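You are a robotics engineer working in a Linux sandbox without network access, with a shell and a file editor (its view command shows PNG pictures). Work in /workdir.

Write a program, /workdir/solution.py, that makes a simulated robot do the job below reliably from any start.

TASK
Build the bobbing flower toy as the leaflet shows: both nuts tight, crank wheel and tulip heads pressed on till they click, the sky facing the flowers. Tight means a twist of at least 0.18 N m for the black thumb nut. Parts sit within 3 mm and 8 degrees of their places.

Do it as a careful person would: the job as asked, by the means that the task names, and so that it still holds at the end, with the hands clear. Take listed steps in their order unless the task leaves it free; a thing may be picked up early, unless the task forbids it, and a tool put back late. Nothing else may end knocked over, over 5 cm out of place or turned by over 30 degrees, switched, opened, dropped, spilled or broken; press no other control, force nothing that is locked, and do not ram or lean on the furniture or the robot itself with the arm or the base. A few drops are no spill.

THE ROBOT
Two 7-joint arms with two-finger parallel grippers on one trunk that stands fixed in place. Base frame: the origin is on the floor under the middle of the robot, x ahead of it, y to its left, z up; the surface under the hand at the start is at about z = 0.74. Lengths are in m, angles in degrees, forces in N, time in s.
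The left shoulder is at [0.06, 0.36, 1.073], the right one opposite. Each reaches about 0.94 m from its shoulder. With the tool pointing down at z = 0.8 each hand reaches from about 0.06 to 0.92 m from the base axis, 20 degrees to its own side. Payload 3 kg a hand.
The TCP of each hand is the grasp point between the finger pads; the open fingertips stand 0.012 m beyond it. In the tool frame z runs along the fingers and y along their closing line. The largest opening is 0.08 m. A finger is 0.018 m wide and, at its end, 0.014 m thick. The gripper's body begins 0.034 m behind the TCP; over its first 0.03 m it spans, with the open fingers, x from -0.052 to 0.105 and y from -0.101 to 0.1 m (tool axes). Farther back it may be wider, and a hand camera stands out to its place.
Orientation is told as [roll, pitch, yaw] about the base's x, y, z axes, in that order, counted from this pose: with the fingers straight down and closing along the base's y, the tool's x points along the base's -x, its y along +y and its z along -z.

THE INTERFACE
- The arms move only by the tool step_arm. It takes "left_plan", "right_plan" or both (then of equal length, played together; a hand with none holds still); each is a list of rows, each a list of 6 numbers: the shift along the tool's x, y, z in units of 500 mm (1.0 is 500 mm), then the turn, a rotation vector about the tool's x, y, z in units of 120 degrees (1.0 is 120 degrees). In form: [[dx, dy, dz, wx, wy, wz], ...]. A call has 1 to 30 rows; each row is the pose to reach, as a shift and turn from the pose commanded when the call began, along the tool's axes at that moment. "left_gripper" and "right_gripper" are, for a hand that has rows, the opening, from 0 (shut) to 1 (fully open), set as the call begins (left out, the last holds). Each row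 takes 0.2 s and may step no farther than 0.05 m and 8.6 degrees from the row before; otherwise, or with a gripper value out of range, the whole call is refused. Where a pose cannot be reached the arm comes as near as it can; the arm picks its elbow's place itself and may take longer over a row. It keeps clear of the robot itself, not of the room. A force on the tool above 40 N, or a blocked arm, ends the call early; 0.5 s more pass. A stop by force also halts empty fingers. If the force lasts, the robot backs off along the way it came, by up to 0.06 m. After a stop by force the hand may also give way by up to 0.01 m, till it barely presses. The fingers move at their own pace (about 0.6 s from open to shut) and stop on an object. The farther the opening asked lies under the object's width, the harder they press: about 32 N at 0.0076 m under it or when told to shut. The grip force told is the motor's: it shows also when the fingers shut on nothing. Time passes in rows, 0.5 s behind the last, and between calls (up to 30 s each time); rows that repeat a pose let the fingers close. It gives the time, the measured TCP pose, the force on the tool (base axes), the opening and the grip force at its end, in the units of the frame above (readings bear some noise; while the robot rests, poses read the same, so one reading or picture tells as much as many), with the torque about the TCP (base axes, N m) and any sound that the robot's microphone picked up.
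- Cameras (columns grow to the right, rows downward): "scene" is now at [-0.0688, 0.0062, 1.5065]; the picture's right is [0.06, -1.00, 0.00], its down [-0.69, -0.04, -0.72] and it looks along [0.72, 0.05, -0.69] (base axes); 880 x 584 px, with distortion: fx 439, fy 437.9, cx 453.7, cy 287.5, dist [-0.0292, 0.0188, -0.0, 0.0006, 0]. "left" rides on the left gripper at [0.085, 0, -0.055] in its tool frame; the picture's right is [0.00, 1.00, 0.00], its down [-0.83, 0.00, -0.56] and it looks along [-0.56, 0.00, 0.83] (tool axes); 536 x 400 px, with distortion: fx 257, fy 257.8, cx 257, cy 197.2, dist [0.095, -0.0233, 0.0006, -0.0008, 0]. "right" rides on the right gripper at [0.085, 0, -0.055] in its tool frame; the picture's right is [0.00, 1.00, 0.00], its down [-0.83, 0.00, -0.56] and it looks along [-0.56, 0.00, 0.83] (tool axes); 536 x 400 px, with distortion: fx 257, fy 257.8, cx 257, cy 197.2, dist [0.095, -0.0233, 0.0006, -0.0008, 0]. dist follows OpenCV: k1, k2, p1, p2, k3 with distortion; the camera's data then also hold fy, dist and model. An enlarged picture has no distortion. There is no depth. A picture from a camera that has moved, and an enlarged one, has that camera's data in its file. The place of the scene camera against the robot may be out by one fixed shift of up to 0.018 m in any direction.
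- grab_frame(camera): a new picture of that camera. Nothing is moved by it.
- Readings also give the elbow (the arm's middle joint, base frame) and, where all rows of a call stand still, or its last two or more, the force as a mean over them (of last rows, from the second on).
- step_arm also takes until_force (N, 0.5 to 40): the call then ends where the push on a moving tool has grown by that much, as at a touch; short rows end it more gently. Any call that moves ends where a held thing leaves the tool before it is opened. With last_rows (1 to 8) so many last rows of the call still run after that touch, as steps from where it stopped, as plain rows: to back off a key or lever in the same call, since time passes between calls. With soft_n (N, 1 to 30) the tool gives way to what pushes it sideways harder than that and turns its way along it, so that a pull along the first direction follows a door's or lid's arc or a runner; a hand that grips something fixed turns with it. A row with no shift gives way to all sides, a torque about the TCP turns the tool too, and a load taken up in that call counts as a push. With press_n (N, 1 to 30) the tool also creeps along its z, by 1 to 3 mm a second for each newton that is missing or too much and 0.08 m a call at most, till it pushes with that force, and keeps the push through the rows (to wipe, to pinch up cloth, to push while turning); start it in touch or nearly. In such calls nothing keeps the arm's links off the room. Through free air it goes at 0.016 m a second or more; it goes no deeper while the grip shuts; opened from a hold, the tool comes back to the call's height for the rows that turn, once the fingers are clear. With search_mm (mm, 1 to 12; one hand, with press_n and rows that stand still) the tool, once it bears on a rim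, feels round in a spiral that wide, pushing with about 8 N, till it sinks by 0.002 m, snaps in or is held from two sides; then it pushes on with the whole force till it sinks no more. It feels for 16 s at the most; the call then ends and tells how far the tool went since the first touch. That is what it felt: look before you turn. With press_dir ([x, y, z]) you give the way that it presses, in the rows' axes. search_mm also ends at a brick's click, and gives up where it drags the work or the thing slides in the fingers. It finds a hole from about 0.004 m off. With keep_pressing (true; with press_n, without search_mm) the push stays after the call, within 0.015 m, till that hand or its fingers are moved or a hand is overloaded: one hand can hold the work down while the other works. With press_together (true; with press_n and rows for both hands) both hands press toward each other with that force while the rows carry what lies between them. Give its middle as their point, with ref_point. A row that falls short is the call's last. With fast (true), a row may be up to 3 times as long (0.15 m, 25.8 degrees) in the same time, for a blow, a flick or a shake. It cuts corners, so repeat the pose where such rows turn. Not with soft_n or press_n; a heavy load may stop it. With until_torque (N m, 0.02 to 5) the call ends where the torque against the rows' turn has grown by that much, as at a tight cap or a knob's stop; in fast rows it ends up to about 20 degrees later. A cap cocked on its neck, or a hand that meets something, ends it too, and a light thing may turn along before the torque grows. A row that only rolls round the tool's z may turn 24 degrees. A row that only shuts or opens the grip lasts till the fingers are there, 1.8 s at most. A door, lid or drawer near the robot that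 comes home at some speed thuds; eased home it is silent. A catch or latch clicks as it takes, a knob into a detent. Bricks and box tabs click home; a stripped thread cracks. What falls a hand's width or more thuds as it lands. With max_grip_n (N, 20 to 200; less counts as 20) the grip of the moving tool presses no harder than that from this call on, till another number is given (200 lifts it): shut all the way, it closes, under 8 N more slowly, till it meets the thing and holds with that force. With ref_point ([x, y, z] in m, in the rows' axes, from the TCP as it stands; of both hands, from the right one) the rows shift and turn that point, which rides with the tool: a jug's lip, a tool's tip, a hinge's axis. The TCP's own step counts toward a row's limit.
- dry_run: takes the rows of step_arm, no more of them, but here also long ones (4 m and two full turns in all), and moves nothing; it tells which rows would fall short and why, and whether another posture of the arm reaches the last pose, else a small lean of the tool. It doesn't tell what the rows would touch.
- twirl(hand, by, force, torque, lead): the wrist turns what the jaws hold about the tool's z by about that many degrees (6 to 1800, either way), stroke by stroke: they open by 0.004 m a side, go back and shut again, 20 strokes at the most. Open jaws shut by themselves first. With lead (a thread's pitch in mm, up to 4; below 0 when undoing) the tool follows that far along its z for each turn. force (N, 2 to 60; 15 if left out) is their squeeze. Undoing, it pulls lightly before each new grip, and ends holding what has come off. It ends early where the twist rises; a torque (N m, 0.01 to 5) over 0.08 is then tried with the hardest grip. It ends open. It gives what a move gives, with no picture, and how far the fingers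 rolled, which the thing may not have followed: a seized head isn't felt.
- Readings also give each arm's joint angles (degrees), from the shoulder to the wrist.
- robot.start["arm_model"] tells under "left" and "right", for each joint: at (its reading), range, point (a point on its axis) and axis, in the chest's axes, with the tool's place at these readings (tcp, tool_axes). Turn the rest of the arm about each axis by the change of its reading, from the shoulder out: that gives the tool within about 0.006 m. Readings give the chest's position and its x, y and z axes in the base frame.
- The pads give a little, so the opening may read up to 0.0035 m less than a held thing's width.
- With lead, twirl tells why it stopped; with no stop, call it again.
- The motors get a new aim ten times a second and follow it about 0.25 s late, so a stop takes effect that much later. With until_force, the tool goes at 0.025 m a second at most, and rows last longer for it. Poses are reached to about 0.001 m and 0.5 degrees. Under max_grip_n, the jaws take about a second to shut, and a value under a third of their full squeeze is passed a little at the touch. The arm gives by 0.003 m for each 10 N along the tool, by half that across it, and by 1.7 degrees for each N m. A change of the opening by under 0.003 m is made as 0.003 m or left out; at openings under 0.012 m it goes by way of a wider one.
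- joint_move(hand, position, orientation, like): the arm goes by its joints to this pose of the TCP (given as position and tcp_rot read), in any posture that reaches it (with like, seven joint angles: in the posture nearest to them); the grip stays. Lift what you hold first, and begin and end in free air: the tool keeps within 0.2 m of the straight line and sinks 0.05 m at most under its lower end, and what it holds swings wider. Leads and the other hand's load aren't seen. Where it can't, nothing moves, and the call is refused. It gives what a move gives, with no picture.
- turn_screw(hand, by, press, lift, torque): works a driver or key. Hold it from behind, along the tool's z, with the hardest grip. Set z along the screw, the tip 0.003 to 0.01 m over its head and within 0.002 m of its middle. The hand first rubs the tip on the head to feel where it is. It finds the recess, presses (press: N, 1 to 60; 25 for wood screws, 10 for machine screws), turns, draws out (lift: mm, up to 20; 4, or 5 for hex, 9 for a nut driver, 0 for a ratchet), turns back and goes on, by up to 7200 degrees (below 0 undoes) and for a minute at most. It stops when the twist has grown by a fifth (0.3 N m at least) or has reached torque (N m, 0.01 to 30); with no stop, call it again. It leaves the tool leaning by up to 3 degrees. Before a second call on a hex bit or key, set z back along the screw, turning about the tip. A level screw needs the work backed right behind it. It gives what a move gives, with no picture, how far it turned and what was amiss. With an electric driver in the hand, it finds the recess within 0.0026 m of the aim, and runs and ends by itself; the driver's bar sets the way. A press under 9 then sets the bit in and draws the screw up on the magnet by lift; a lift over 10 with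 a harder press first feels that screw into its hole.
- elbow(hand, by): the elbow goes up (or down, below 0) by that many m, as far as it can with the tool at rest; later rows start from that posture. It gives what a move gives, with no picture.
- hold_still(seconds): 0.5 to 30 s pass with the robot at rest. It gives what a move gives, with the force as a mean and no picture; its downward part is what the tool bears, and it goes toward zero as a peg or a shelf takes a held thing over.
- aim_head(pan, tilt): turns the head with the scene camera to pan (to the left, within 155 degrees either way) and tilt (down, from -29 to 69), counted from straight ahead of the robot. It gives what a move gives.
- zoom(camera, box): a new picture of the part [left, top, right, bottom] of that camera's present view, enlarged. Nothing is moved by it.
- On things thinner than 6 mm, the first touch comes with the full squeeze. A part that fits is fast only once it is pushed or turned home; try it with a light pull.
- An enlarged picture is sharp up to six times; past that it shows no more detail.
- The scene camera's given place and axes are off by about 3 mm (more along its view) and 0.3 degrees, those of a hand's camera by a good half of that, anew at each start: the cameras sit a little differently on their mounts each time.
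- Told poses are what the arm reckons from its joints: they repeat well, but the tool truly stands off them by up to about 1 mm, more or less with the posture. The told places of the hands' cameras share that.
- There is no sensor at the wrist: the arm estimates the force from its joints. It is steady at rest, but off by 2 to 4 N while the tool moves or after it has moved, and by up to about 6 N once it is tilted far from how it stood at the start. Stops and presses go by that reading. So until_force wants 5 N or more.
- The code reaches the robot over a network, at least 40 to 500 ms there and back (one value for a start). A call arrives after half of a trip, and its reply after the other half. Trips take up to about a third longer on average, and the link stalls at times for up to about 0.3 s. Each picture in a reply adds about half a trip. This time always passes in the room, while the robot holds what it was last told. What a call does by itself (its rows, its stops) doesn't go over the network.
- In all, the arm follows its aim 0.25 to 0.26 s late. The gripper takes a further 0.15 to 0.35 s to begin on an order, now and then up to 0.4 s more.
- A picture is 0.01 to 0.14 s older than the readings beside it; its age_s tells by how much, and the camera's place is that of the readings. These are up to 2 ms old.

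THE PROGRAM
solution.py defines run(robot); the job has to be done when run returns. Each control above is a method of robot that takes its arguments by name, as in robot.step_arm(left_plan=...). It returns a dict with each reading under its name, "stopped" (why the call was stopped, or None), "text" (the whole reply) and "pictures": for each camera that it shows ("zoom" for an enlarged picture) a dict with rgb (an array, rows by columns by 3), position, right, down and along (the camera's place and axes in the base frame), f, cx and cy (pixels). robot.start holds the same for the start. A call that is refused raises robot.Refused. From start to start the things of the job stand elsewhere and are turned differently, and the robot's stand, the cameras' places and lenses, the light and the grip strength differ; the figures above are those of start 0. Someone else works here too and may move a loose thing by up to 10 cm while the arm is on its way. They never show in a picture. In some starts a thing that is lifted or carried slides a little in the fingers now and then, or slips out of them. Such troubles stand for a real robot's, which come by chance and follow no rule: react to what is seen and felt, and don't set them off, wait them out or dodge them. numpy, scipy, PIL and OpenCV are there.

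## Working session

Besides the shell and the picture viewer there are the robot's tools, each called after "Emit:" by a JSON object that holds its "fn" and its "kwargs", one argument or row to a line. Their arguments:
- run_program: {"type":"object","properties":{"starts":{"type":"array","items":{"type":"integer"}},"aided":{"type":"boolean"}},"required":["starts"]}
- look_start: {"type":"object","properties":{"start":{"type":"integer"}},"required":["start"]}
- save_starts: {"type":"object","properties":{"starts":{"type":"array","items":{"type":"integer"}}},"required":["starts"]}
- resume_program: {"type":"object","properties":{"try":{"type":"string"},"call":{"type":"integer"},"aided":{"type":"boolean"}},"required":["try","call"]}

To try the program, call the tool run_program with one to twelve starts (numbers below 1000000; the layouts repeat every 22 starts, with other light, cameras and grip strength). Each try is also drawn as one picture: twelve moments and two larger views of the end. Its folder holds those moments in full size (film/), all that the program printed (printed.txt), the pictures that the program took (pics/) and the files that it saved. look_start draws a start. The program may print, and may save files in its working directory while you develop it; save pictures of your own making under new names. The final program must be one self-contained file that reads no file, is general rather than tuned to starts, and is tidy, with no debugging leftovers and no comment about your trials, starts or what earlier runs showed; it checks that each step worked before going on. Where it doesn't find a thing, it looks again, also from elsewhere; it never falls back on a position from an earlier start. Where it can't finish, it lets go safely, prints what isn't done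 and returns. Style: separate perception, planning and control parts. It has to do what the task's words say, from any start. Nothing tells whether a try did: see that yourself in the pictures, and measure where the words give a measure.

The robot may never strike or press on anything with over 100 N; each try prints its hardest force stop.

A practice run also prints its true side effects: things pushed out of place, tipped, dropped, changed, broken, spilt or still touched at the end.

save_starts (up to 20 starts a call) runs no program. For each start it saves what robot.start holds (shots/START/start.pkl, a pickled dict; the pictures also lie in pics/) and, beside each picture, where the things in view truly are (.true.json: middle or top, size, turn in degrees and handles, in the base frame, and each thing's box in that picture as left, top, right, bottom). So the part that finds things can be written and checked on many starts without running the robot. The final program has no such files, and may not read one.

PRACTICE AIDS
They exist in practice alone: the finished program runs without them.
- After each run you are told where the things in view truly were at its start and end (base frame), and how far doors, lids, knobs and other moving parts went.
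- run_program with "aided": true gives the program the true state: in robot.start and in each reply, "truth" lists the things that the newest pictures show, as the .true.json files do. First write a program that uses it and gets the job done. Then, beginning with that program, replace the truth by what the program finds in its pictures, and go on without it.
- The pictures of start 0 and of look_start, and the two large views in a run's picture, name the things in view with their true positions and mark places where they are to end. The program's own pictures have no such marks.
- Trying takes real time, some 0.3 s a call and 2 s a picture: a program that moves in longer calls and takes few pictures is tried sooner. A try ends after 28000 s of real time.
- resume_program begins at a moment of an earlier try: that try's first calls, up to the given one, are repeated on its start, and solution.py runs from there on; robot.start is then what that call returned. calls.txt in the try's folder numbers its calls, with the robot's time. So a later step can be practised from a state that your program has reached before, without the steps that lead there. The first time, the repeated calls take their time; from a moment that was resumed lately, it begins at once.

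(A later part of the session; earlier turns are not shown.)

```bash
cd /workdir && cat src/00* src/10_geometry.py src/20_shapes.py
```

```text
"""Builds the bobbing flower toy as its leaflet shows.

The file has six parts: geometry, the shapes of the things, perception, planning, control and the job.
Poses are 4 x 4 matrices in the robot's base frame, in metres; shapes are written in millimetres.
"""
import copy
import itertools

import cv2
import numpy as np
from scipy.spatial import cKDTree
from scipy.spatial.transform import Rotation

# ======================================================================================================
# Geometry
# ======================================================================================================

MM = 0.001
X, Y, Z = np.eye(3)
TABLE = 0.74


def unit(v):
    v = np.asarray(v, float)
    return v / np.maximum(np.linalg.norm(v, axis=-1, keepdims=True), 1e-12)


def norm(v):
    return float(np.linalg.norm(v))


def wrap(angle):
    return (angle + 180.0) % 360.0 - 180.0


def angle_between(a, b):
    return float(np.degrees(np.arccos(np.clip(unit(a) @ unit(b), -1, 1))))


def heading(v):
    return float(np.degrees(np.arctan2(v[1], v[0])))


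def shift(*offset):
    T = np.eye(4)
    T[:3, 3] = np.ravel(offset)
    return T


def turn(axis, degrees):
    """A turn about an axis through the origin."""
    T = np.eye(4)
    T[:3, :3] = cv2.Rodrigues(unit(axis) * np.radians(degrees))[0]
    return T


def turn_about(point, rotation):
    """The same turn, about a point."""
    return shift(point) @ rotation @ shift(-np.asarray(point))


def turn_onto(a, b):
    """The smallest turn that takes the direction a to the direction b."""
    axis = np.cross(a, b)
    if norm(axis) < 1e-9:
        axis = np.cross(a, X if abs(unit(a)[0]) < 0.9 else Y)
    return turn(axis, angle_between(a, b))


def turn_vector(T):
    """The rotation vector of a pose, in degrees."""
    return Rotation.from_matrix(T[:3, :3]).as_rotvec(degrees=True)


def twist(six):
    """The pose for a shift and a rotation vector in radians."""
    return shift(six[:3]) @ turn(six[3:], np.degrees(norm(six[3:])))


def inverse(T):
    out = np.eye(4)
    out[:3, :3] = T[:3, :3].T
    out[:3, 3] = -T[:3, :3].T @ T[:3, 3]
    return out


def between(a, b, share):
    """The pose that lies at that share of the way from a to b."""
    change = inverse(a) @ b
    return a @ twist(share * np.append(at(change), np.radians(turn_vector(change))))


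def apply(T, points):
    return np.asarray(points, float) @ T[:3, :3].T + T[:3, 3]


def at(T):
    return T[:3, 3].copy()


def at_mm(x, y, z):
    return shift(x * MM, y * MM, z * MM)


def grid(*axes):
    return np.array(list(itertools.product(*axes)), float)


def steps(low, high, step):
    return np.linspace(low, high, int(round((high - low) / step)) + 1)


# ======================================================================================================
# Shapes
# ======================================================================================================

CLOTH, WOOD, DARK, GREEN, LIME, BLUE, ORANGE, RED, YELLOW, PURPLE, WHITE, AZURE, PLAIN = range(13)


class Loft:
    """A surface spanned by rings of equally many points (mm), with one paint for each band between two rings."""

    def __init__(self, rings, paints, place=None, inlay=False):
        rings = np.asarray(rings, float) * MM
        if place is not None:
            rings = apply(place, rings)
        bands, n = len(rings) - 1, rings.shape[1]
        ahead = np.roll(rings, -1, axis=1)
        self.quads = np.stack([rings[:-1], ahead[:-1], ahead[1:], rings[1:]], axis=2).reshape(-1, 4, 3)
        self.paint = np.repeat(np.broadcast_to(paints, bands), n)
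        self.inlay = inlay
        face = np.arange(bands * n).reshape(bands, n)
        rimmed = np.vstack([-np.ones((1, n), int), face, -np.ones((1, n), int)])
        self.edges = np.vstack([np.stack([rings, ahead], axis=2).reshape(-1, 2, 3),
                                np.stack([rings[:-1], rings[1:]], axis=2).reshape(-1, 2, 3)])
        self.sides = np.vstack([np.stack([rimmed[:-1], rimmed[1:]], axis=2).reshape(-1, 2),
                                np.stack([np.roll(face, 1, axis=1), face], axis=2).reshape(-1, 2)])

    def moved(self, T):
        twin = copy.copy(self)
        twin.quads, twin.edges = apply(T, self.quads), apply(T, self.edges)
        return twin


class Shape:
    """Several lofts as one rigid thing: faces and edges to look for, boxes and points to keep clear of."""

    def __init__(self, *lofts):
        self.lofts = lofts
        firsts = np.cumsum([0] + [len(loft.quads) for loft in lofts])
        self.quads = np.vstack([loft.quads for loft in lofts])
        self.paint = np.concatenate([loft.paint for loft in lofts])
        self.inlay = np.concatenate([np.full(len(loft.quads), loft.inlay) for loft in lofts])
        across = np.cross(self.quads[:, 2] - self.quads[:, 0], self.quads[:, 3] - self.quads[:, 1])
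        self.normal, self.areas = unit(across), np.linalg.norm(across, axis=1) / 2
        self.centre = self.quads.mean(axis=1)
        self.edges = np.vstack([loft.edges for loft in lofts])
        self.sides = np.vstack([np.where(loft.sides < 0, -1, loft.sides + first)
                                for loft, first in zip(lofts, firsts)])
        solid = [loft.quads.reshape(-1, 3) for loft in lofts if not loft.inlay]
        self.boxes = np.array([[points.min(axis=0), points.max(axis=0)] for points in solid])
        self.corners = grid(*zip(self.boxes[:, 0].min(axis=0), self.boxes[:, 1].max(axis=0)))
        self.middle = self.corners.mean(axis=0)
        self.radius = norm(self.corners[0] - self.middle)
        self._cloud = None

    @property
    def cloud(self):
        """Points on the surface, about 3 mm apart."""
        if self._cloud is None:
            patches = []
            for a, b, c, d in self.quads[~self.inlay]:
                s = np.linspace(0, 1, 2 + int(max(norm(b - a), norm(c - d)) / 0.003))[:, None, None]
                t = np.linspace(0, 1, 2 + int(max(norm(d - a), norm(c - b)) / 0.003))[None, :, None]
                patches.append(((a + (b - a) * s) * (1 - t) + (d + (c - d) * s) * t).reshape(-1, 3))
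            points = np.vstack(patches)
            outermost_first = points[np.argsort(-np.linalg.norm(points - self.middle, axis=1))]
            kept = np.unique(np.round(outermost_first / 0.003).astype(int), axis=0, return_index=True)[1]
            self._cloud = outermost_first[kept]
        return self._cloud


def joined(placed):
    return Shape(*[loft.moved(T) for shape, T in placed for loft in shape.lofts])


def ring(outline, z):
    outline = np.asarray(outline, float)
    return np.column_stack([outline, np.broadcast_to(z, len(outline))])


def circle(radius, n=24, centre=(0, 0)):
    a = np.arange(n) * 2 * np.pi / n
    radius = np.asarray(radius, float) * 2 / (1 + np.cos(np.pi / n))
    return np.column_stack([radius * np.cos(a), radius * np.sin(a)]) + centre


def rectangle(length, width, centre=(0, 0), rounding=0.0):
    arc = np.radians([0, 30, 60, 90] if rounding else [0])
    points = [(sx * (length / 2 - rounding) + rounding * np.cos(a + k * np.pi / 2),
               sy * (width / 2 - rounding) + rounding * np.sin(a + k * np.pi / 2))
              for k, (sx, sy) in enumerate([(1, 1), (-1, 1), (-1, -1), (1, -1)]) for a in arc]
    return np.array(points) + centre


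def prism(outline, low, high, paints, place=None):
    """A star-shaped, counter-clockwise outline drawn out along z; paints are for bottom, side and top."""
    hub = np.broadcast_to(np.mean(outline, axis=0), np.shape(outline))
    return Loft([ring(hub, low), ring(outline, low), ring(outline, high), ring(hub, high)], paints, place)


def lathe(profile, paints, place=None, n=24):
    """A body of revolution from (radius, z) pairs that run outward along the bottom, up, and back in."""
    return Loft([ring(circle(r, n), z) for r, z in profile], paints, place)


def lobed(profile, paints, lobes):
    """A body of revolution from (radius, depth of its lobes, z) triples."""
    wave = np.cos(np.arange(6 * lobes) * np.pi / 3)
    return Loft([ring(circle(r + depth * wave, len(wave)), z) for r, depth, z in profile], paints)


def inlay(outline, z, paint, place=None):
    """A patch, such as the mouth of a hole, that shows through the face just above it."""
    hub = np.broadcast_to(np.mean(outline, axis=0), np.shape(outline))
    return Loft([ring(outline, z), ring(hub, z)], paint, place, inlay=True)


ALONG_X = turn(Y, 90) @ turn(Z, 90)   # takes an outline's x, y to y, z and draws it out along x
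UPRIGHT = turn(X, 90)                 # takes an outline's x, y to x, z and draws it out along -y
SIDES = (-1, 1)
HALF_TURN = turn(Z, 180)
STUDS = ((-92, -20), (92, 20))


def base_shape():
    mouths = [rectangle(12.5, 40.8, (115 * side, 0)) for side in SIDES]
    mouths += [rectangle(60.8, 6.7, (30, -50)), rectangle(90.8, 6.7, (0, 52)), circle(4.15, 12, (-85, -48))]
    studs = [lathe([(3, 20), (3, 85), (3, 115.5), (1.8, 117), (0, 117)], [PLAIN, WHITE, WHITE, WHITE],
                   at_mm(*stud, 0), 12) for stud in STUDS]
    return Shape(prism(rectangle(289.6, 131.6, rounding=5), 0, 20, WOOD), *studs,
                 *[inlay(mouth, 19.1, DARK) for mouth in mouths])


def wall_shape():
    prong = np.array([(5.8, 47), (27.6, 47), (27.6, 85.6), (9.2, 85.6), (5.8, 80)])
    outlines = [rectangle(55.2, 32.6, (0, 30.7)), rectangle(39.2, 14, (0, 7.4)), prong, prong[::-1] * (-1, 1)]
    return Shape(*[prism(outline, -6, 6, [BLUE, WOOD, BLUE], ALONG_X) for outline in outlines])


def camshaft_shape():
    shaft = lathe([(0, -126.5), (4, -126.5), (5, -125.5), (5, 139.5), (4, 140.5), (0, 140.5)], WOOD, ALONG_X, 16)
    collars = [lathe([(0, -2.1), (8.7, -2.1), (8.7, 2.1), (0, 2.1)], WOOD, at_mm(105.6 * side, 0, 0) @ ALONG_X, 16)
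               for side in SIDES]
    cams = [lathe([(0, -8.1), (16.1, -8.1), (16.9, -7.3), (16.9, 7.3), (16.1, 8.1), (0, 8.1)], ORANGE,
                  turn(X, -120 * k) @ at_mm(52 * k, 0, 5) @ ALONG_X) for k in (-1, 0, 1)]
    return Shape(shaft, *collars, *cams)


def deck_shape():
    bushes = [lathe([(9, 12), (9, 25.3), (8.2, 26.1), (6, 26.1), (4.2, 24.3), (4.2, 12), (0, 12)],
                    [WOOD] * 4 + [DARK] * 2, at_mm(52 * k, 0, 0), 20) for k in (-1, 0, 1)]
    holes = [inlay(circle(3.3, 12, stud), 12, DARK) for stud in STUDS]
    return Shape(prism(rectangle(255.6, 55.7, rounding=4.7), 0, 12, [WOOD, WOOD, GREEN]), *bushes, *holes)


def nut_shape():
    return Shape(lobed([(3.3, 0, 0), (4.9, 0, 0), (11.5, 0.7, 0), (13.1, 0.7, 1.5), (13.1, 0.7, 14.5), (11.5, 0.7, 16),
                        (4.9, 0, 16), (3.3, 0, 16), (3.3, 0, 0)], [WOOD] + [DARK] * 5 + [WOOD, PLAIN], 8))


def crank_shape():
    corners = np.radians(22.5 + 45 * np.arange(8))
    return Shape(prism(26.05 * np.column_stack([np.cos(corners), np.sin(corners)]), 0, 17.5, RED, ALONG_X),
                 lathe([(5.8, 17.5), (5.8, 38), (4.6, 39.2), (0, 39.2)], WOOD, at_mm(0, 0, 14.3) @ ALONG_X, 16))


def stem_shape(length):
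    return Shape(lathe([(0, 0), (2.9, 0), (3.85, 1), (3.85, length - 0.7), (2.9, length + 0.3), (0, length + 0.3)],
                       GREEN, n=16),
                 lathe([(0, -3), (7.25, -3), (7.25, 0), (0, 0)], GREEN, at_mm(0, 0, length - 44), 16))


def leaf_shape():
    edge = [(7, 5.6), (11, 6.9), (15, 7), (19, 5.6), (22, 3.3)]
    blade = [(x, -y) for x, y in edge] + [(24.2, 0)] + edge[::-1]
    hub = lathe([(4.3, 0), (8.9, 0), (8.9, 14.3), (8.2, 15), (4.3, 15), (4.3, 0)], [LIME] * 4 + [PLAIN])
    return Shape(hub, prism(blade, 0, 3.5, LIME), prism(blade, 0, 3.5, LIME, HALF_TURN))


def tulip_shape(paint):
    return Shape(lobed([(0, 0, 0), (9.4, 0, 0), (12.6, 0, 3), (15.1, 0, 7), (16.6, 0.2, 12), (16.7, 0.5, 18),
                        (15.8, 1, 25), (13.9, 1.4, 30.9), (11.7, 1.4, 30.9), (9, 0, 18), (0, 0, 18)],
                       [paint] * 8 + [PLAIN] * 2, 5))


def toadstool_shape():
    return Shape(lathe([(0, 0), (3, 0), (4, 1), (4, 14), (7.05, 14), (7.05, 31), (0, 31)], WHITE, n=16),
                 lathe([(0, 31), (15.6, 31), (17, 33.5), (16, 39), (12.7, 43), (9.8, 46), (4, 47.6), (0, 48)], RED))


def fence_shape():
    picket = np.array([(-6, 20), (6, 20), (6, 44.5), (0, 52.5), (-6, 44.5)])
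    outlines = [rectangle(132, 14.2, (0, 21.1)), rectangle(60, 14, (0, 7))] + [picket + (20 * k, 0) for k in range(-3, 4)]
    return Shape(*[prism(outline, -3, 3, WHITE, UPRIGHT) for outline in outlines])


def sky_shape():
    a = np.linspace(1.08, -1.08, 15)
    arch = np.vstack([[(-94.7, 90), (94.7, 90)], np.column_stack([107.4 * np.sin(a), 98.2 + 107.7 * np.cos(a)])])
    panels = [(arch, AZURE), (rectangle(189.4, 30, (0, 75)), PLAIN), (rectangle(189.4, 46, (0, 37)), LIME),
              (rectangle(90, 14, (0, 7)), LIME)]
    return Shape(*[prism(outline, -3, 3, [WOOD, WOOD, paint], UPRIGHT) for outline, paint in panels],
                 inlay(circle(21.1, 24, (43.7, 155)), 3, YELLOW, UPRIGHT))


def block_shape(length, width, height, centre=(0, 0)):
    return Shape(prism(rectangle(length, width, centre, 4), 0, height, WOOD))


def cradle_shape():
    posts = [prism(rectangle(10, 14, (82 * u, 13 * v)), 0, 41, WOOD) for u in SIDES for v in SIDES]
    return Shape(prism(rectangle(188.5, 43, rounding=3), 0, 9, WOOD), *posts)


def leaflet_shape():
    return Shape(*[prism(rectangle(420, high - low, (0, (high + low) / 2)), -1, 1, paint, turn(X, -30) @ UPRIGHT)
                   for low, high, paint in ((0, 100, WHITE), (100, 297, PLAIN))])


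def finger_shape():
    """One finger as its own camera sees it, with its pad's face at y = 0."""
    def block(upper, lower, paint):
        rings = [ring([(x - 0.45, near), (x - 0.45, far), (-x - 0.45, far), (-x - 0.45, near)], z)
                 for z, near, far, x in (upper, lower)]
        return Loft([rings[0] * 0 + rings[0].mean(axis=0), *rings, rings[1] * 0 + rings[1].mean(axis=0)], paint)

    return Shape(block((-5.25, -0.3, 3, 9.15), (9.6, -0.3, 3, 9), PLAIN),
                 block((-5.25, 3, 9.43, 9.15), (9.6, 3, 9.45, 9), DARK),
                 block((-5.25, 9.43, 14.44, 9.15), (9.6, 9.45, 14.3, 9), WHITE),
                 block((-26, 16, 26, 10.5), (-5.25, 8.4, 15.4, 9.45), PLAIN))


# The hand behind its fingers, as boxes in the tool frame: x from, to, y from, to, z from, to.
HAND_BOXES = MM * np.array([(-20, 20, -101, 101, -64, -34), (-24, 24, -104, 104, -112, -64),
                            (-53, -20, -17, 17, -82, -44), (74, 109, -13, 13, -84, -49), (24, 80, -7, 7, -100, -70),
                            (-46, 46, -46, 46, -250, -108), (0, 75, -92, 92, -152, -113)]
                           ).reshape(-1, 3, 2).transpose(0, 2, 1)
FINGER_BOXES = MM * np.array([(-9, 9, 0, 14.5, -5, 12), (-9.5, 9.5, 8, 19, -12, -5), (-10, 10, 10, 23, -18, -12),
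                              (-10.5, 10.5, 10, 26.5, -30, -18), (-10.5, 10.5, 0, 26.5, -34, -30)]
                             ).reshape(-1, 3, 2).transpose(0, 2, 1)
FINGER = finger_shape()
HAND = Shape(*[prism(rectangle(*(high - low)[:2], (high + low)[:2] / 2), low[2], high[2], PLAIN)
               for low, high in HAND_BOXES / MM])cat: 'src/00*': No such file or directory
```

```bash
cd /workdir && cat src/25_things.py
```

```text
class Kind:
    """A sort of part.

    rests:  the ways it can lie on a table, each with the turn (degrees) after which it looks the same again.
            It may be put down in the first few of them, which steady counts.
    twins:  the motions that bring it onto itself.
    holds:  where two fingers can take it, twins aside: (point in mm, closing line, width in mm, cost) and, if
            the fingers can come from one side only, the way they point."""

    def __init__(self, name, shape, rests, twins=(np.eye(4),), holds=(), steady=1):
        self.name, self.shape, self.twins, self.holds, self.steady = name, shape, np.array(twins), holds, steady
        self.rests = [(self.on_table(T), period) for T, period in rests]
        self.is_round = len(twins) >= 24

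    def on_table(self, T):
        points, middle = apply(T, self.shape.quads.reshape(-1, 3)), apply(T, self.shape.middle)
        return shift(-middle[0], -middle[1], TABLE - points[:, 2].min()) @ T

    def like(self, pose, other):
        """The twin of a pose that comes nearest to another pose."""
        twin = max(pose @ self.twins, key=lambda T: np.trace(T[:3, :3].T @ other[:3, :3]))
        return twin @ turn(Z, heading(twin[:3, :3].T @ other[:3, 0]) * self.is_round)


def spins(axis, step):
    return [turn(axis, angle) for angle in range(0, 360, step)]


def axial_holds(width, costs, lines=(Y,)):
    """Holds across a thing's z axis, from the cost of each height."""
    return [((0, 0, z), line, width, cost) for z, cost in costs.items() for line in lines]


def picket_hold(end, slant, lean):
    """A hold across the corners of an end picket: one fingertip reaches into the gap beside it, as far as it goes."""
    (sin, cos), (flat, steep) = ((np.sin(a), np.cos(a)) for a in np.radians([slant, lean]))
    ahead, overlap = np.array([-end * sin, cos, 0]), 8 * sin - 0.6
    corner = (60 * end, 0, 43.5 - overlap * steep / flat) + ahead * (6 * sin - 3 * cos + overlap)
    way = ahead * flat - Z * steep
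    return (corner - 12 * way - 9 * (ahead * steep + Z * flat), np.array([cos, end * sin, 0]), 12 * cos + 6 * sin,
            (60 - lean) / 15 + (33 - slant) / 6, way)


def stem_kind(name, length):
    return Kind(name, stem_shape(length), [(turn(Y, 90 + 190 / (length - 45)), 360), (turn(Y, 85.7), 360)], spins(Z, 15),
                axial_holds(7.7, {length - 10: 0.5, length - 18: 0.1, length - 27: 0}))


def tulip_kind(name, paint):
    return Kind(name, tulip_shape(paint), [(STANDING, 72), (turn(X, 180), 72), (turn(Y, 75), 360), (turn(Y, 105), 360)],
                spins(Z, 15), axial_holds(33.4, {14: 0, 18: 0.3}))


STANDING = np.eye(4)
BASE = Kind("base", base_shape(), [(STANDING, 360)])
LEAFLET = Kind("leaflet", leaflet_shape(), [(STANDING, 360)])
WALL = Kind("wall", wall_shape(), [(STANDING, 180), (turn(Y, 90), 360), (turn(X, 90), 360)], spins(Z, 180),
            axial_holds(55.2, {58: 0, 66: 0.2, 74: 0.6, 40: 0.5})
            + [((0, 18, z), X, 12, cost) for z, cost in ((60, 0.5), (68, 0.7), (75, 1))])
CAMSHAFT = Kind("camshaft", camshaft_shape(), [(turn(X, angle), 360) for angle in range(0, 360, 60)],
                holds=[((x, 0, 0), T[:3, 1], 10, 0) for x in (-26, 26) for T in spins(X, 15)[:12]])
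DECK = Kind("deck", deck_shape(), [(STANDING, 180), (turn(X, 90), 360)], spins(Z, 180),
            [((x, 0, z), Y, 55.7, x / 40 + z / 10 - 1) for x in (0, 20) for z in (10, 12, 14, 16, 17.5)])
NUT = Kind("nut", nut_shape(), [(STANDING, 45), (turn(X, 90) @ turn(Z, 22.5), 180)],
           [T @ flip for T in spins(Z, 15) for flip in (STANDING, turn_about((0, 0, 8 * MM), turn(X, 180)))],
           axial_holds(26.5, {8: 0, 12: 0, 16: 0.1}))
CRANK = Kind("crank wheel", crank_shape(),
             [(turn(X, angle), 360) for angle in (0, 90, 180, 270)] + [(turn(Y, -90), 360), (turn(Y, 60), 360)],
             holds=[(apply(T, (x, 0, z)), T[:3, 1], 48, abs(z) / 10 + abs(x - 9) / 10)
                    for T in spins(X, 45)[:4] for x in (9, 13.5) for z in (-4, 0, 4)], steady=5)
LEAF = Kind("leaf pair", leaf_shape(), [(STANDING, 180), (turn(X, 180), 180), (turn(X, 90), 360)], spins(Z, 180),
            axial_holds(17.8, {8: 0, 14: 0.1}) + axial_holds(17.8, {17.5: 0.6}, [T[:3, 1] for T in spins(Z, 15)[:12]]))
TOADSTOOL = Kind("toadstool", toadstool_shape(), [(turn(Y, 69), 360), (turn(Y, 150), 360), (STANDING, 1)], spins(Z, 15),
                 axial_holds(34, {34: 0}))
FENCE = Kind("fence", fence_shape(), [(turn(X, 90), 360), (STANDING, 180)], spins(Z, 180),
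             [picket_hold(end, slant, lean) for end in SIDES for slant in (27, 33) for lean in (60, 52, 45)], steady=0)
SKY = Kind("sky", sky_shape(), [(turn(X, 90), 360), (turn(X, -90), 360)],
           holds=[((side * x, 0, z), Y, 6, 0) for side in SIDES
                  for x, z in ((84, 60), (84, 90), (84, 120), (83, 145), (68, 166), (48, 182), (25, 192))], steady=0)
STEM_LENGTHS = (122, 146, 100)
STEMS = [stem_kind(f"{name} stem", length) for name, length in zip(("medium", "long", "short"), STEM_LENGTHS)]
TULIPS = [tulip_kind("red tulip", RED), tulip_kind("yellow tulip", YELLOW), tulip_kind("purple tulip", PURPLE)]

# The holders that the kit comes in, and what stands where in them.
RACKS = [
    (Kind("cradle", cradle_shape(), [(STANDING, 360)]), [(CAMSHAFT, at_mm(0, 0, 32.8))]),
    (Kind("wall rack", block_shape(170, 76, 22), [(STANDING, 360)]),
     [(WALL, at_mm(-59, 0, 8)), (WALL, at_mm(-1, 0, 8)), (CRANK, at_mm(43.3, 0, 32))]),
    (Kind("sky rack", block_shape(200, 99.5, 22), [(STANDING, 360)]),
     [(FENCE, at_mm(0, -27.3, 8)), (SKY, at_mm(0, 28, 8) @ turn(X, -3.8))]),
    (Kind("stem rack", block_shape(190, 49.6, 34), [(STANDING, 360)]),
     [(TOADSTOOL, at_mm(-69, 0, 20)), (STEMS[1], at_mm(-23, 0, 8)), (STEMS[2], at_mm(23, 0, 8)),
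      (STEMS[0], at_mm(69, 0, 8))]),
]
FENCE_SLOT, SKY_SLOT, SKY_RIGHTED = at_mm(30, -50, 6), at_mm(0, 52, 6), at_mm(0, 28.8, 8) @ turn(X, 2.5)
LOOSE = [DECK, *TULIPS, NUT, NUT, LEAF, LEAF, LEAF]


class Thing:
    """One thing on the table. It rides on its parent: a rack, the toy, a hand or nothing."""

    def __init__(self, kind, local=None, parent=None):
        self.kind, self.shape, self.local, self.parent = kind, kind.shape, local, parent

    @property
    def root(self):
        return self.parent.root if isinstance(self.parent, Thing) else self

    @property
    def known(self):
        return self.root.local is not None

    @property
    def pose(self):
        return self.local if self.parent is None else self.parent.pose @ self.local

    @pose.setter
    def pose(self, T):
        self.local = T if self.parent is None else inverse(self.parent.pose) @ T

    @property
    def middle(self):
        return apply(self.pose, self.shape.middle)

    def attach(self, parent, pose=None):
        pose = self.pose if pose is None else pose
        self.parent = parent
        self.pose = pose

    def forget(self):
        self.parent = self.local = None
```

```bash
cd /workdir && cat src/30_vision.py src/35_world.py
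```

```text
# ======================================================================================================
# Perception
# ======================================================================================================

class Palette:
    """Tells for each colour how likely it is to be each of the paints, after balancing on the table's colour."""

    BALANCED_CLOTH = np.array([82.0, 100.0, 116.0])
    # paint: (log red over green, log blue over green, log brightness over the table's), and their spreads
    SAMPLES = [
        (CLOTH, (-0.17, 0.125, -0.2), (0.05, 0.05, 0.55)),
        (WOOD, (0.22, -0.32, -0.35), (0.08, 0.075, 0.42)),
        (DARK, (-0.03, 0.03, -1.15), (0.08, 0.08, 0.36)),
        (DARK, (0.24, -0.33, -1.75), (0.13, 0.15, 0.4)),
        (GREEN, (-0.64, -0.6, -0.6), (0.11, 0.11, 0.45)),
        (LIME, (-0.51, -0.83, -0.45), (0.07, 0.15, 0.45)),
        (LIME, (-0.37, -0.72, -0.35), (0.06, 0.1, 0.45)),
        (BLUE, (-0.36, 0.57, -0.75), (0.2, 0.13, 0.5)),
        (ORANGE, (0.63, -0.89, -0.35), (0.1, 0.24, 0.45)),
        (RED, (0.95, -0.04, -0.6), (0.2, 0.1, 0.55)),
        (YELLOW, (0.13, -1.25, -0.1), (0.07, 0.33, 0.4)),
        (PURPLE, (0.4, 0.75, -0.5), (0.12, 0.13, 0.45)),
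        (WHITE, (-0.01, -0.01, 0.05), (0.055, 0.055, 0.42)),
        (AZURE, (-0.36, 0.22, 0.1), (0.06, 0.05, 0.4)),
    ]

    def __init__(self, samples):
        """The samples are colours from around the table top, which is the commonest tint among them."""
        tints = self.features(samples)[:, :2]
        alike = np.linalg.norm(tints[:, None] - tints[None], axis=2) < 0.05
        cloth = self.cloth = np.median(samples[alike[alike.sum(axis=1).argmax()]], axis=0)
        levels = np.arange(64) * 4 + 1.5
        colours = np.stack(np.meshgrid(levels, levels, levels, indexing="ij"), axis=-1).reshape(-1, 3)
        features = self.features(colours * (self.BALANCED_CLOTH / cloth))
        odds = np.zeros((PLAIN + 1, len(colours)), np.float32)
        for paint, mean, spread in self.SAMPLES:
            far = (((features - mean) / spread) ** 2).sum(axis=1)
            odds[paint] += (1 + far / 10) ** -6.5 / np.prod(spread)
        self.table = odds / (odds.sum(axis=0) + 0.02)

    @staticmethod
    def features(rgb):
        r, g, b = np.log(rgb.T + 6.0)
        return np.column_stack([r - g, b - g, np.log(rgb.mean(axis=1) + 6.0) - np.log(106.0)])

    def chance(self, paint, rgb):
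        level = np.clip(rgb, 0, 255).astype(np.int32) >> 2
        return self.table[paint, (level[..., 0] << 12) + (level[..., 1] << 6) + level[..., 2]]


class Camera:
    """A pinhole camera; its axes are the picture's right, its down and the way it looks."""

    def __init__(self, origin, axes, focal, middle, size):
        self.origin, self.axes, self.focal = np.array(origin, float), np.array(axes, float), float(focal)
        self.middle, self.size = np.array(middle, float), np.array(size)

    def project(self, points):
        local = (points - self.origin) @ self.axes.T
        depth = np.maximum(local[..., 2], 1e-3)
        return local[..., :2] * (self.focal / depth[..., None]) + self.middle, depth

    def shows(self, pixels, margin=3):
        return np.all((pixels > margin) & (pixels < self.size - 1 - margin), axis=-1)

    def rays(self, pixels):
        """Directions through the pixels, scaled to unit depth."""
        flat = (np.asarray(pixels, float) - self.middle) / self.focal
        return flat @ self.axes[:2] + self.axes[2]

    def box_around(self, points):
        """The part of the picture to enlarge so that it shows these points."""
        pixels = np.clip(self.project(np.asarray(points))[0], 0, self.size)
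        low, high = pixels.min(axis=0), pixels.max(axis=0)
        half = self.size / 2 * np.clip(((high - low + 8) / self.size).max(), 1 / 6, 0.99)
        middle = np.clip((low + high) / 2, half, self.size - half)
        return [int(round(edge)) for edge in (*(middle - half), *(middle + half))]


class View(Camera):
    """An enlarged picture, with how far its camera may be off (slack) and the hands as they stood in it."""

    def __init__(self, picture, name, camera, slack, hands, palette):
        self.rgb = cv2.GaussianBlur(np.asarray(picture["rgb"], np.float32), (0, 0), 0.7)
        super().__init__(camera.origin, camera.axes, picture["f"], (picture["cx"], picture["cy"]), self.rgb.shape[1::-1])
        self.name, self.slack, self.hands, self.palette = name, slack, hands, palette
        self._chances = {}

    def colours(self, pixels):
        return cv2.remap(self.rgb, pixels.astype(np.float32), None, cv2.INTER_LINEAR, borderMode=cv2.BORDER_REPLICATE)

    def chances(self, paint):
        if paint not in self._chances:
            self._chances[paint] = self.palette.chance(paint, self.rgb)
        return self._chances[paint]


def cast(view, placed, pixels):
    """Depth, paint and owner of what each pixel would show of the placed shapes; -1 where it shows none."""
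    depth, paint, owner = np.full(len(pixels), np.inf), np.full(len(pixels), -1), np.full(len(pixels), -1)
    rays = view.rays(pixels)
    for index, (shape, T) in enumerate(placed):
        eye, local = apply(inverse(T), view.origin), rays @ T[:3, :3]
        toward = shape.middle - eye
        along = unit(local) @ toward
        near = np.flatnonzero((toward @ toward - along ** 2 < shape.radius ** 2) & (along > -shape.radius))
        faces = np.flatnonzero(((shape.centre - eye) * shape.normal).sum(axis=1) < -1e-9)
        if not len(near) or not len(faces):
            continue
        spokes = shape.quads[faces] - eye
        planes = np.cross(spokes, np.roll(spokes, -1, axis=1))
        inside = np.ones((len(near), len(faces)), bool)
        for k in range(4):
            inside &= local[near] @ planes[:, k].T <= 1e-15
        ray, face = np.nonzero(inside)
        ray, face = near[ray], faces[face]
        slope = np.minimum((local[ray] * shape.normal[face]).sum(axis=1), -1e-9)
        far = ((shape.centre[face] - eye) * shape.normal[face]).sum(axis=1) / slope
        far = far + shape.inlay[face] * 0.0015 / slope
        order = np.argsort(-far)
        order = order[far[order] < depth[ray[order]]]
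        depth[ray[order]], paint[ray[order]], owner[ray[order]] = far[order], shape.paint[face[order]], index
    return depth, paint, owner


class Outline:
    """Points on the visible paint borders of a shape, with their normals in the picture pointing away from it."""

    def __init__(self, view, shape, T, others=(), count=160):
        eye = apply(inverse(T), view.origin)
        front = np.append(((shape.centre - eye) * shape.normal).sum(axis=1) < 0, False)[shape.sides]
        paints = np.append(shape.paint, -1)[shape.sides]
        ends, depth = view.project(apply(T, shape.edges))
        border = (front[:, 0] != front[:, 1]) | (front[:, 0] & (paints[:, 0] != paints[:, 1]))
        length = np.linalg.norm(ends[:, 1] - ends[:, 0], axis=1) * (border & (depth.min(axis=1) > 0.01))
        total = np.cumsum(np.minimum(length, 3000))
        marks = np.arange(0.5, total[-1], 2.0)
        edge = np.searchsorted(total, marks)
        part = 1 - (total[edge] - marks) / np.minimum(length[edge], 3000)
        points = shape.edges[edge, 0] + (shape.edges[edge, 1] - shape.edges[edge, 0]) * part[:, None]
        pixels, depth = view.project(apply(T, points))
        chosen = np.flatnonzero(view.shows(pixels, 5))
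        chosen = chosen[::1 + len(chosen) // (2 * count)]
        edge, part, points, pixels, depth = (a[chosen] for a in (edge, part, points, pixels, depth))
        normal = unit(ends[edge, 1] - ends[edge, 0]) @ [[0, 1], [-1, 0]]
        probes = np.vstack([pixels - 0.4 * normal, pixels + 0.4 * normal])
        far, paint, owner = (a.reshape(2, -1) for a in cast(view, [(shape, T), *others], probes))
        inner = np.argmin(np.where(owner == 0, far, np.inf), axis=0)
        each = np.arange(len(edge))
        own, other = paint[inner, each], paint[1 - inner, each]
        good = (owner[inner, each] == 0) & (own != other) & (own != PLAIN) & (far.min(axis=0) > depth - 0.004)
        good &= np.where(owner[1 - inner, each] == 0, other != PLAIN, far[1 - inner, each] > depth - 0.001)
        self.edge, self.part, self.points = edge[good], part[good], points[good]
        self.pixels, self.depth = pixels[good], depth[good]
        self.normal = (normal * (1 - 2 * inner)[:, None])[good]
        self.own, self.other = own[good], np.where(other == PLAIN, -1, other)[good]

    def match(self, view, reach):
        """How far along its normal each point's border lies in the picture, and how plain the evidence is."""
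        if not len(self.points):
            return np.zeros(0), np.zeros(0)
        span = int(np.clip(reach * view.focal / np.median(self.depth), 2, 70))
        offsets = np.arange(-span - 3, span + 4)
        rgb = view.colours(self.pixels[:, None] + offsets[None, :, None] * self.normal[:, None])
        own = view.palette.chance(self.own[:, None], rgb)
        other = view.palette.chance(self.other[:, None], rgb)
        leaving = (own[:, :-6] + own[:, 1:-5] - own[:, 5:-1] - own[:, 6:]) / 2
        entering = (other[:, 5:-1] + other[:, 6:] - other[:, :-6] - other[:, 1:-5]) / 2
        evidence = np.clip(np.where(self.other[:, None] < 0, leaving, 0.6 * leaving + 0.4 * entering), 0, 1)
        root = np.sqrt(rgb + 4)
        slope = np.linalg.norm(root[:, 2:] - root[:, :-2], axis=2)
        before, here, after = slope[:, 1:-3], slope[:, 2:-2], slope[:, 3:-1]
        peak = (here >= before) & (here >= after)
        score = peak * evidence * np.sqrt(here) * np.exp(-(offsets[3:-3] / (span + 1.0)) ** 2)
        best = (np.arange(len(score)), score.argmax(axis=1))
        fine = (after[best] - before[best]) / np.maximum(2 * (2 * here[best] - before[best] - after[best]), 1e-6)
        strength = peak[best] * np.clip(evidence[best] * 2, 0, 1) * np.clip(here[best] / 0.4, 0, 1)
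        return offsets[3:-3][best[1]] + np.clip(fine, -0.5, 0.5), strength


class Guess:
    """A shape's pose as far as it is known: it may be off by these spreads (mm, degrees) in the given frame."""

    def __init__(self, shape, pose, frame, spread):
        self.shape, self.first, self.frame = shape, pose, frame
        self.spread = np.maximum(spread, 1e-3) * np.array([MM] * 3 + [np.pi / 180] * 3)
        self.change = np.zeros(6)
        self.support = self.points = 0

    @property
    def pose(self):
        return self.frame @ twist(self.change) @ inverse(self.frame) @ self.first


def fit(guesses, views, others=(), reach=0.004):
    """Moves the guesses till their outlines lie on the borders in the views; each camera may shift by its slack.

    Each guess gets its support, the share of its outline that was found. The cameras' shifts are returned."""
    cameras = sorted({view.name for view in views})
    slots = {camera: 6 * len(guesses) + 3 * k for k, camera in enumerate(cameras)}
    slack = {view.name: view.slack for view in views}
    spread = np.concatenate([guess.spread for guess in guesses] + [[slack[camera]] * 3 for camera in cameras])
    state = np.concatenate([guess.change for guess in guesses] + [np.zeros(3 * len(cameras))])
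    origins = [view.origin for view in views]

    def take(state):
        for k, guess in enumerate(guesses):
            guess.change = state[6 * k:6 * k + 6]
        for view, origin in zip(views, origins):
            view.origin = origin + state[slots[view.name]:][:3]

    def sight(reach):
        found = []
        for (k, guess), view in itertools.product(enumerate(guesses), views):
            rest = [(g.shape, g.pose) for g in guesses if g is not guess] + list(others) + view.hands
            outline = Outline(view, guess.shape, guess.pose, rest)
            offset, strength = outline.match(view, reach)
            if len(offset):
                found.append((k, view, outline, outline.pixels + offset[:, None] * outline.normal, strength))
        return found

    def misfit(k, view, outline, targets):
        """Distances (m) of the outline's points from their borders, their noise, and their derivatives."""
        guess = guesses[k]
        points = apply(guess.pose, outline.points)
        pixels, depth = view.project(points)
        across = outline.normal @ view.axes[:2]
        across -= np.outer(((pixels - view.middle) * outline.normal).sum(axis=1) / view.focal, view.axes[2])
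        levers = points - apply(guess.frame, guess.change[:3])
        rates = np.zeros((len(points), len(state)))
        rates[:, 6 * k:6 * k + 3] = across @ guess.frame[:3, :3]
        rates[:, 6 * k + 3:6 * k + 6] = np.cross(levers, across) @ guess.frame[:3, :3]
        rates[:, slots[view.name]:slots[view.name] + 3] = -across
        errors = ((pixels - targets) * outline.normal).sum(axis=1) * depth / view.focal
        return errors, np.hypot(0.5 * depth / view.focal, 0.00015), rates

    ladder = [reach]
    while ladder[-1] > 0.0012:
        ladder.append(ladder[-1] * 0.6)
    for rung in [reach] + ladder + [0.0008]:
        found = sight(rung)
        for narrowing in (0.6, 0.35, 0.2, 0.2):
            normal, pull = np.diag(spread ** -2.0), -state / spread ** 2
            for k, view, outline, targets, strength in found:
                errors, noise, rates = misfit(k, view, outline, targets)
                width = np.maximum(rung * narrowing, 1.5 * noise)
                weights = strength / (1 + (errors / width) ** 2) ** 2 / np.maximum(noise, width / 3) ** 2
                weights *= min(1.0, 50 / len(errors))
                normal += rates.T @ (rates * weights[:, None])
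                pull -= rates.T @ (errors * weights)
            state = state + np.linalg.solve(normal, pull)
            take(state)
    hits, counts = np.zeros(len(guesses)), np.zeros(len(guesses))
    for k, view, outline, targets, strength in found:
        errors, noise, _ = misfit(k, view, outline, targets)
        hits[k] += ((np.abs(errors) < 3 * noise) & (strength > 0.4)).sum()
        counts[k] += len(errors)
    for guess, hit, count in zip(guesses, hits, counts):
        guess.support, guess.points = hit / max(count, 20), int(count)
    for view, origin in zip(views, origins):
        view.origin = origin
    return {camera: state[slot:slot + 3] for camera, slot in slots.items()}


def scan(view, shape, poses, offsets, blur, known=(), keep=4):
    """The likeliest distinct placements among the poses shifted by the offsets; known things are blanked out."""
    spread = blur * view.focal / np.median(view.project(apply(poses[0], shape.middle) + offsets)[1])
    maps = np.zeros((PLAIN + 1, *view.rgb.shape[:2]), np.float32)
    for paint in np.unique(shape.paint):
        free = np.ones(view.rgb.shape[:2], np.uint8)
        for other, T in known:
            pixels, depth = view.project(apply(T, other.quads[other.paint == paint]))
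            for quad in pixels[depth.min(axis=1) > 0.01].round().astype(np.int32):
                cv2.fillConvexPoly(free, quad, 0)
        maps[paint] = cv2.GaussianBlur(view.chances(paint) * cv2.erode(free, None), (0, 0), max(0.5 * spread, 0.6))
    outlines = [(T, Outline(view, shape, T, count=70)) for T in poses]
    outlines = [(T, outline) for T, outline in outlines if len(outline.points) >= 12]
    if outlines and len(offsets) > 1000:
        chief = np.bincount(np.concatenate([outline.own for _, outline in outlines])).argmax()
        middle = np.vstack([apply(T, outline.points[outline.own == chief]) for T, outline in outlines]).mean(axis=0)
        side = 1 + int(shape.radius / blur * spread)
        pixels = view.project(middle + offsets)[0]
        column, row = np.clip(pixels, 0, view.size - 1).astype(int).T
        presence = cv2.blur(maps[chief], (side, side))[row, column] * view.shows(pixels, -side / 2)
        offsets = offsets[presence >= 0.25 * presence.max()]

    def scores(outline, T, offsets, which):
        pixels = view.project(apply(T, outline.points[which]) + offsets[:, None])[0]
        total = 0
        for side in (1, -1):
            probe = pixels - side * max(spread, 1.5) * outline.normal[which]
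            column, row = np.moveaxis(np.clip(probe + 0.5, 0, view.size - 1).astype(int), -1, 0)
            total = total + side * maps[outline.own[which], row, column] * view.shows(pixels)
        return total.mean(axis=1)

    found = []
    for T, outline in outlines:
        rough = scores(outline, T, offsets, slice(None, None, 1 + len(outline.points) // 16))
        likely = offsets[np.argsort(-rough)[:400]]
        fine = scores(outline, T, likely, slice(None))
        found += [(fine[k], shift(likely[k]) @ T) for k in np.argsort(-fine)[:40]]
    best = []
    for score, T in sorted(found, key=lambda item: -item[0]):
        corners = apply(T, shape.corners)
        if all(np.linalg.norm(corners[:, None] - apply(B, shape.corners), axis=2).min(axis=1).max()
               > max(4 * blur, 0.5 * shape.radius * (shape.radius < 0.04)) for _, B in best):
            best.append((score, T))
            if len(best) == keep:
                break
    return best


class World:
    """Where everything is believed to be."""

    def __init__(self):
        self.base, self.leaflet = Thing(BASE), Thing(LEAFLET)
        self.racks = [Thing(kind) for kind, _ in RACKS]
        racked = [Thing(kind, T, rack) for rack, (_, contents) in zip(self.racks, RACKS) for kind, T in contents]
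        self.things = [self.base, self.leaflet, *self.racks, *racked, *[Thing(kind) for kind in LOOSE]]

    def of_kind(self, kind):
        return [thing for thing in self.things if thing.kind is kind]

    def placed(self, without=()):
        return [(thing.shape, thing.pose) for thing in self.things if thing.known and thing not in without]

    def clouds(self, without=()):
        return [apply(T, shape.cloud) for shape, T in self.placed(without)]

    def group(self, root, without=()):
        """A thing that stands by itself, with all that rides on it."""
        return [thing for thing in self.things if thing.root is root and thing not in without]

    def group_shape(self, root, without=()):
        def within(thing):
            return np.eye(4) if thing is root else within(thing.parent) @ thing.local

        group = self.group(root, without)
        return joined([(thing.shape, within(thing)) for thing in group]) if len(group) > 1 else root.shape


# How far a pose may be off, in mm along and degrees about a frame's axes.
FLAT = (10, 10, 0.6, 0.2, 0.2, 10)
FREE = (12, 12, 8, 15, 15, 15)
HELD = (3, 1, 3, 1.5, 6, 1.5)

WORK_AREA = ((0.78, 0.0), (0.28, 0.5))


def trusted(guess):
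    return guess is not None and guess.support > 0.5 and guess.points >= 20


def search(shape, rests, views, area, known, spread=FLAT, yaws=None):
    """The best guess of a shape that rests in one of the given ways in an area: (centre, half its extent)."""
    (centre, half), guesses = area, []
    step = float(np.clip(shape.radius / 8, 0.003, 0.005))
    step_turn = float(np.clip(np.degrees(2 * step / shape.radius), 3, 15))
    offsets = grid(steps(-half[0], half[0], step), steps(-half[1], half[1], step), [0])
    poses = [shift(centre[0], centre[1], 0) @ turn(Z, yaw) @ T for T, period in rests
             for yaw in (np.arange(0, period, step_turn) if yaws is None else steps(*yaws, step_turn))]
    for score, T in scan(views[0], shape, poses, offsets, step, known):
        if score > 0.1 and (not guesses or score > 0.7 * guesses[0][0]):
            guess = Guess(shape, T, shift(apply(T, shape.middle)), spread)
            fit([guess], views, known, 1.5 * step)
            middle = apply(guess.pose, shape.middle)
            if all(other is not shape or norm(apply(B, other.middle) - middle) > 0.012 for other, B in known):
                guesses.append((score, guess))
    return max(guesses, key=lambda found: found[0] + found[1].support, default=(0, None))[1]


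def find(world, root, views):
    """Looks all over the work area for a thing that stands by itself; first as a kit is laid out, then anyhow."""
    shape, known = world.group_shape(root), world.placed(world.group(root))
    facing = (-135, -45) if root.shape.radius > 0.09 else None
    guess = search(shape, root.kind.rests[:1], views, WORK_AREA, known, FLAT, facing)
    if not trusted(guess) or guess.support < 0.65:
        other = search(shape, root.kind.rests, views, WORK_AREA, known, FREE if root.kind.holds else FLAT)
        guess = other if not trusted(guess) or (trusted(other) and other.support > guess.support + 0.1) else guess
    if trusted(guess):
        root.pose = guess.pose
    return trusted(guess)


def track(world, root, views, without=(), spread=FLAT, far=0.03):
    """Corrects the pose of a thing that stands by itself from near views; False if it isn't about there."""
    shape, known = world.group_shape(root, without), world.placed(world.group(root, without))
    frame = shift(apply(root.pose, shape.middle))
    guess = Guess(shape, root.pose, frame, spread)
    fit([guess], views, known, 0.004)
    if not trusted(guess) or guess.support < 0.7:
        span = min(np.degrees(far / shape.radius), 90)
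        other = search(shape, [(shift(-frame[0, 3], -frame[1, 3], 0) @ root.pose, 0)], views, (at(frame), (far, far)),
                       known, spread, (-span, span))
        guess = other if trusted(other) and other.support > guess.support + 0.05 else guess
    if trusted(guess):
        root.pose = guess.pose
    return trusted(guess)


def refit(world, thing, views, spread, frame=None, reach=0.003):
    """A guess of one thing's pose, made from where it is believed to be."""
    guess = Guess(thing.shape, thing.pose, shift(thing.middle) if frame is None else frame, spread)
    fit([guess], views, world.placed([thing]), reach)
    return guess


def track_held(world, thing, tool, views):
    """Corrects how a thing lies in the fingers, between which it may have slid or swung."""
    guess = refit(world, thing, views, HELD, tool)
    if not trusted(guess) or guess.support < 0.7:
        known = world.placed([thing])
        poses = [tool @ turn(Y, angle) @ thing.local for angle in steps(-45, 45, 5)]
        offsets = grid(steps(-0.04, 0.04, 0.002), [0], steps(-0.04, 0.04, 0.002)) @ tool[:3, :3].T
        for _, T in scan(views[0], thing.shape, poses, offsets, 0.002, known):
            other = Guess(thing.shape, T, tool, HELD)
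            fit([other], views, known, 0.003)
            guess = other if trusted(other) and other.support > guess.support + 0.05 else guess
    if trusted(guess):
        thing.pose = guess.pose
    return trusted(guess)


def mount_error(view, fingers):
    """How far a hand's camera sits from its told place, judged by its own fingers."""
    view.hands, view.slack = [], 0.004
    guesses = [Guess(shape, T, T, np.zeros(6)) for shape, T in fingers]
    error = fit(guesses, [view], reach=0.006)[view.name]
    return error if all(trusted(guess) for guess in guesses) else None
```

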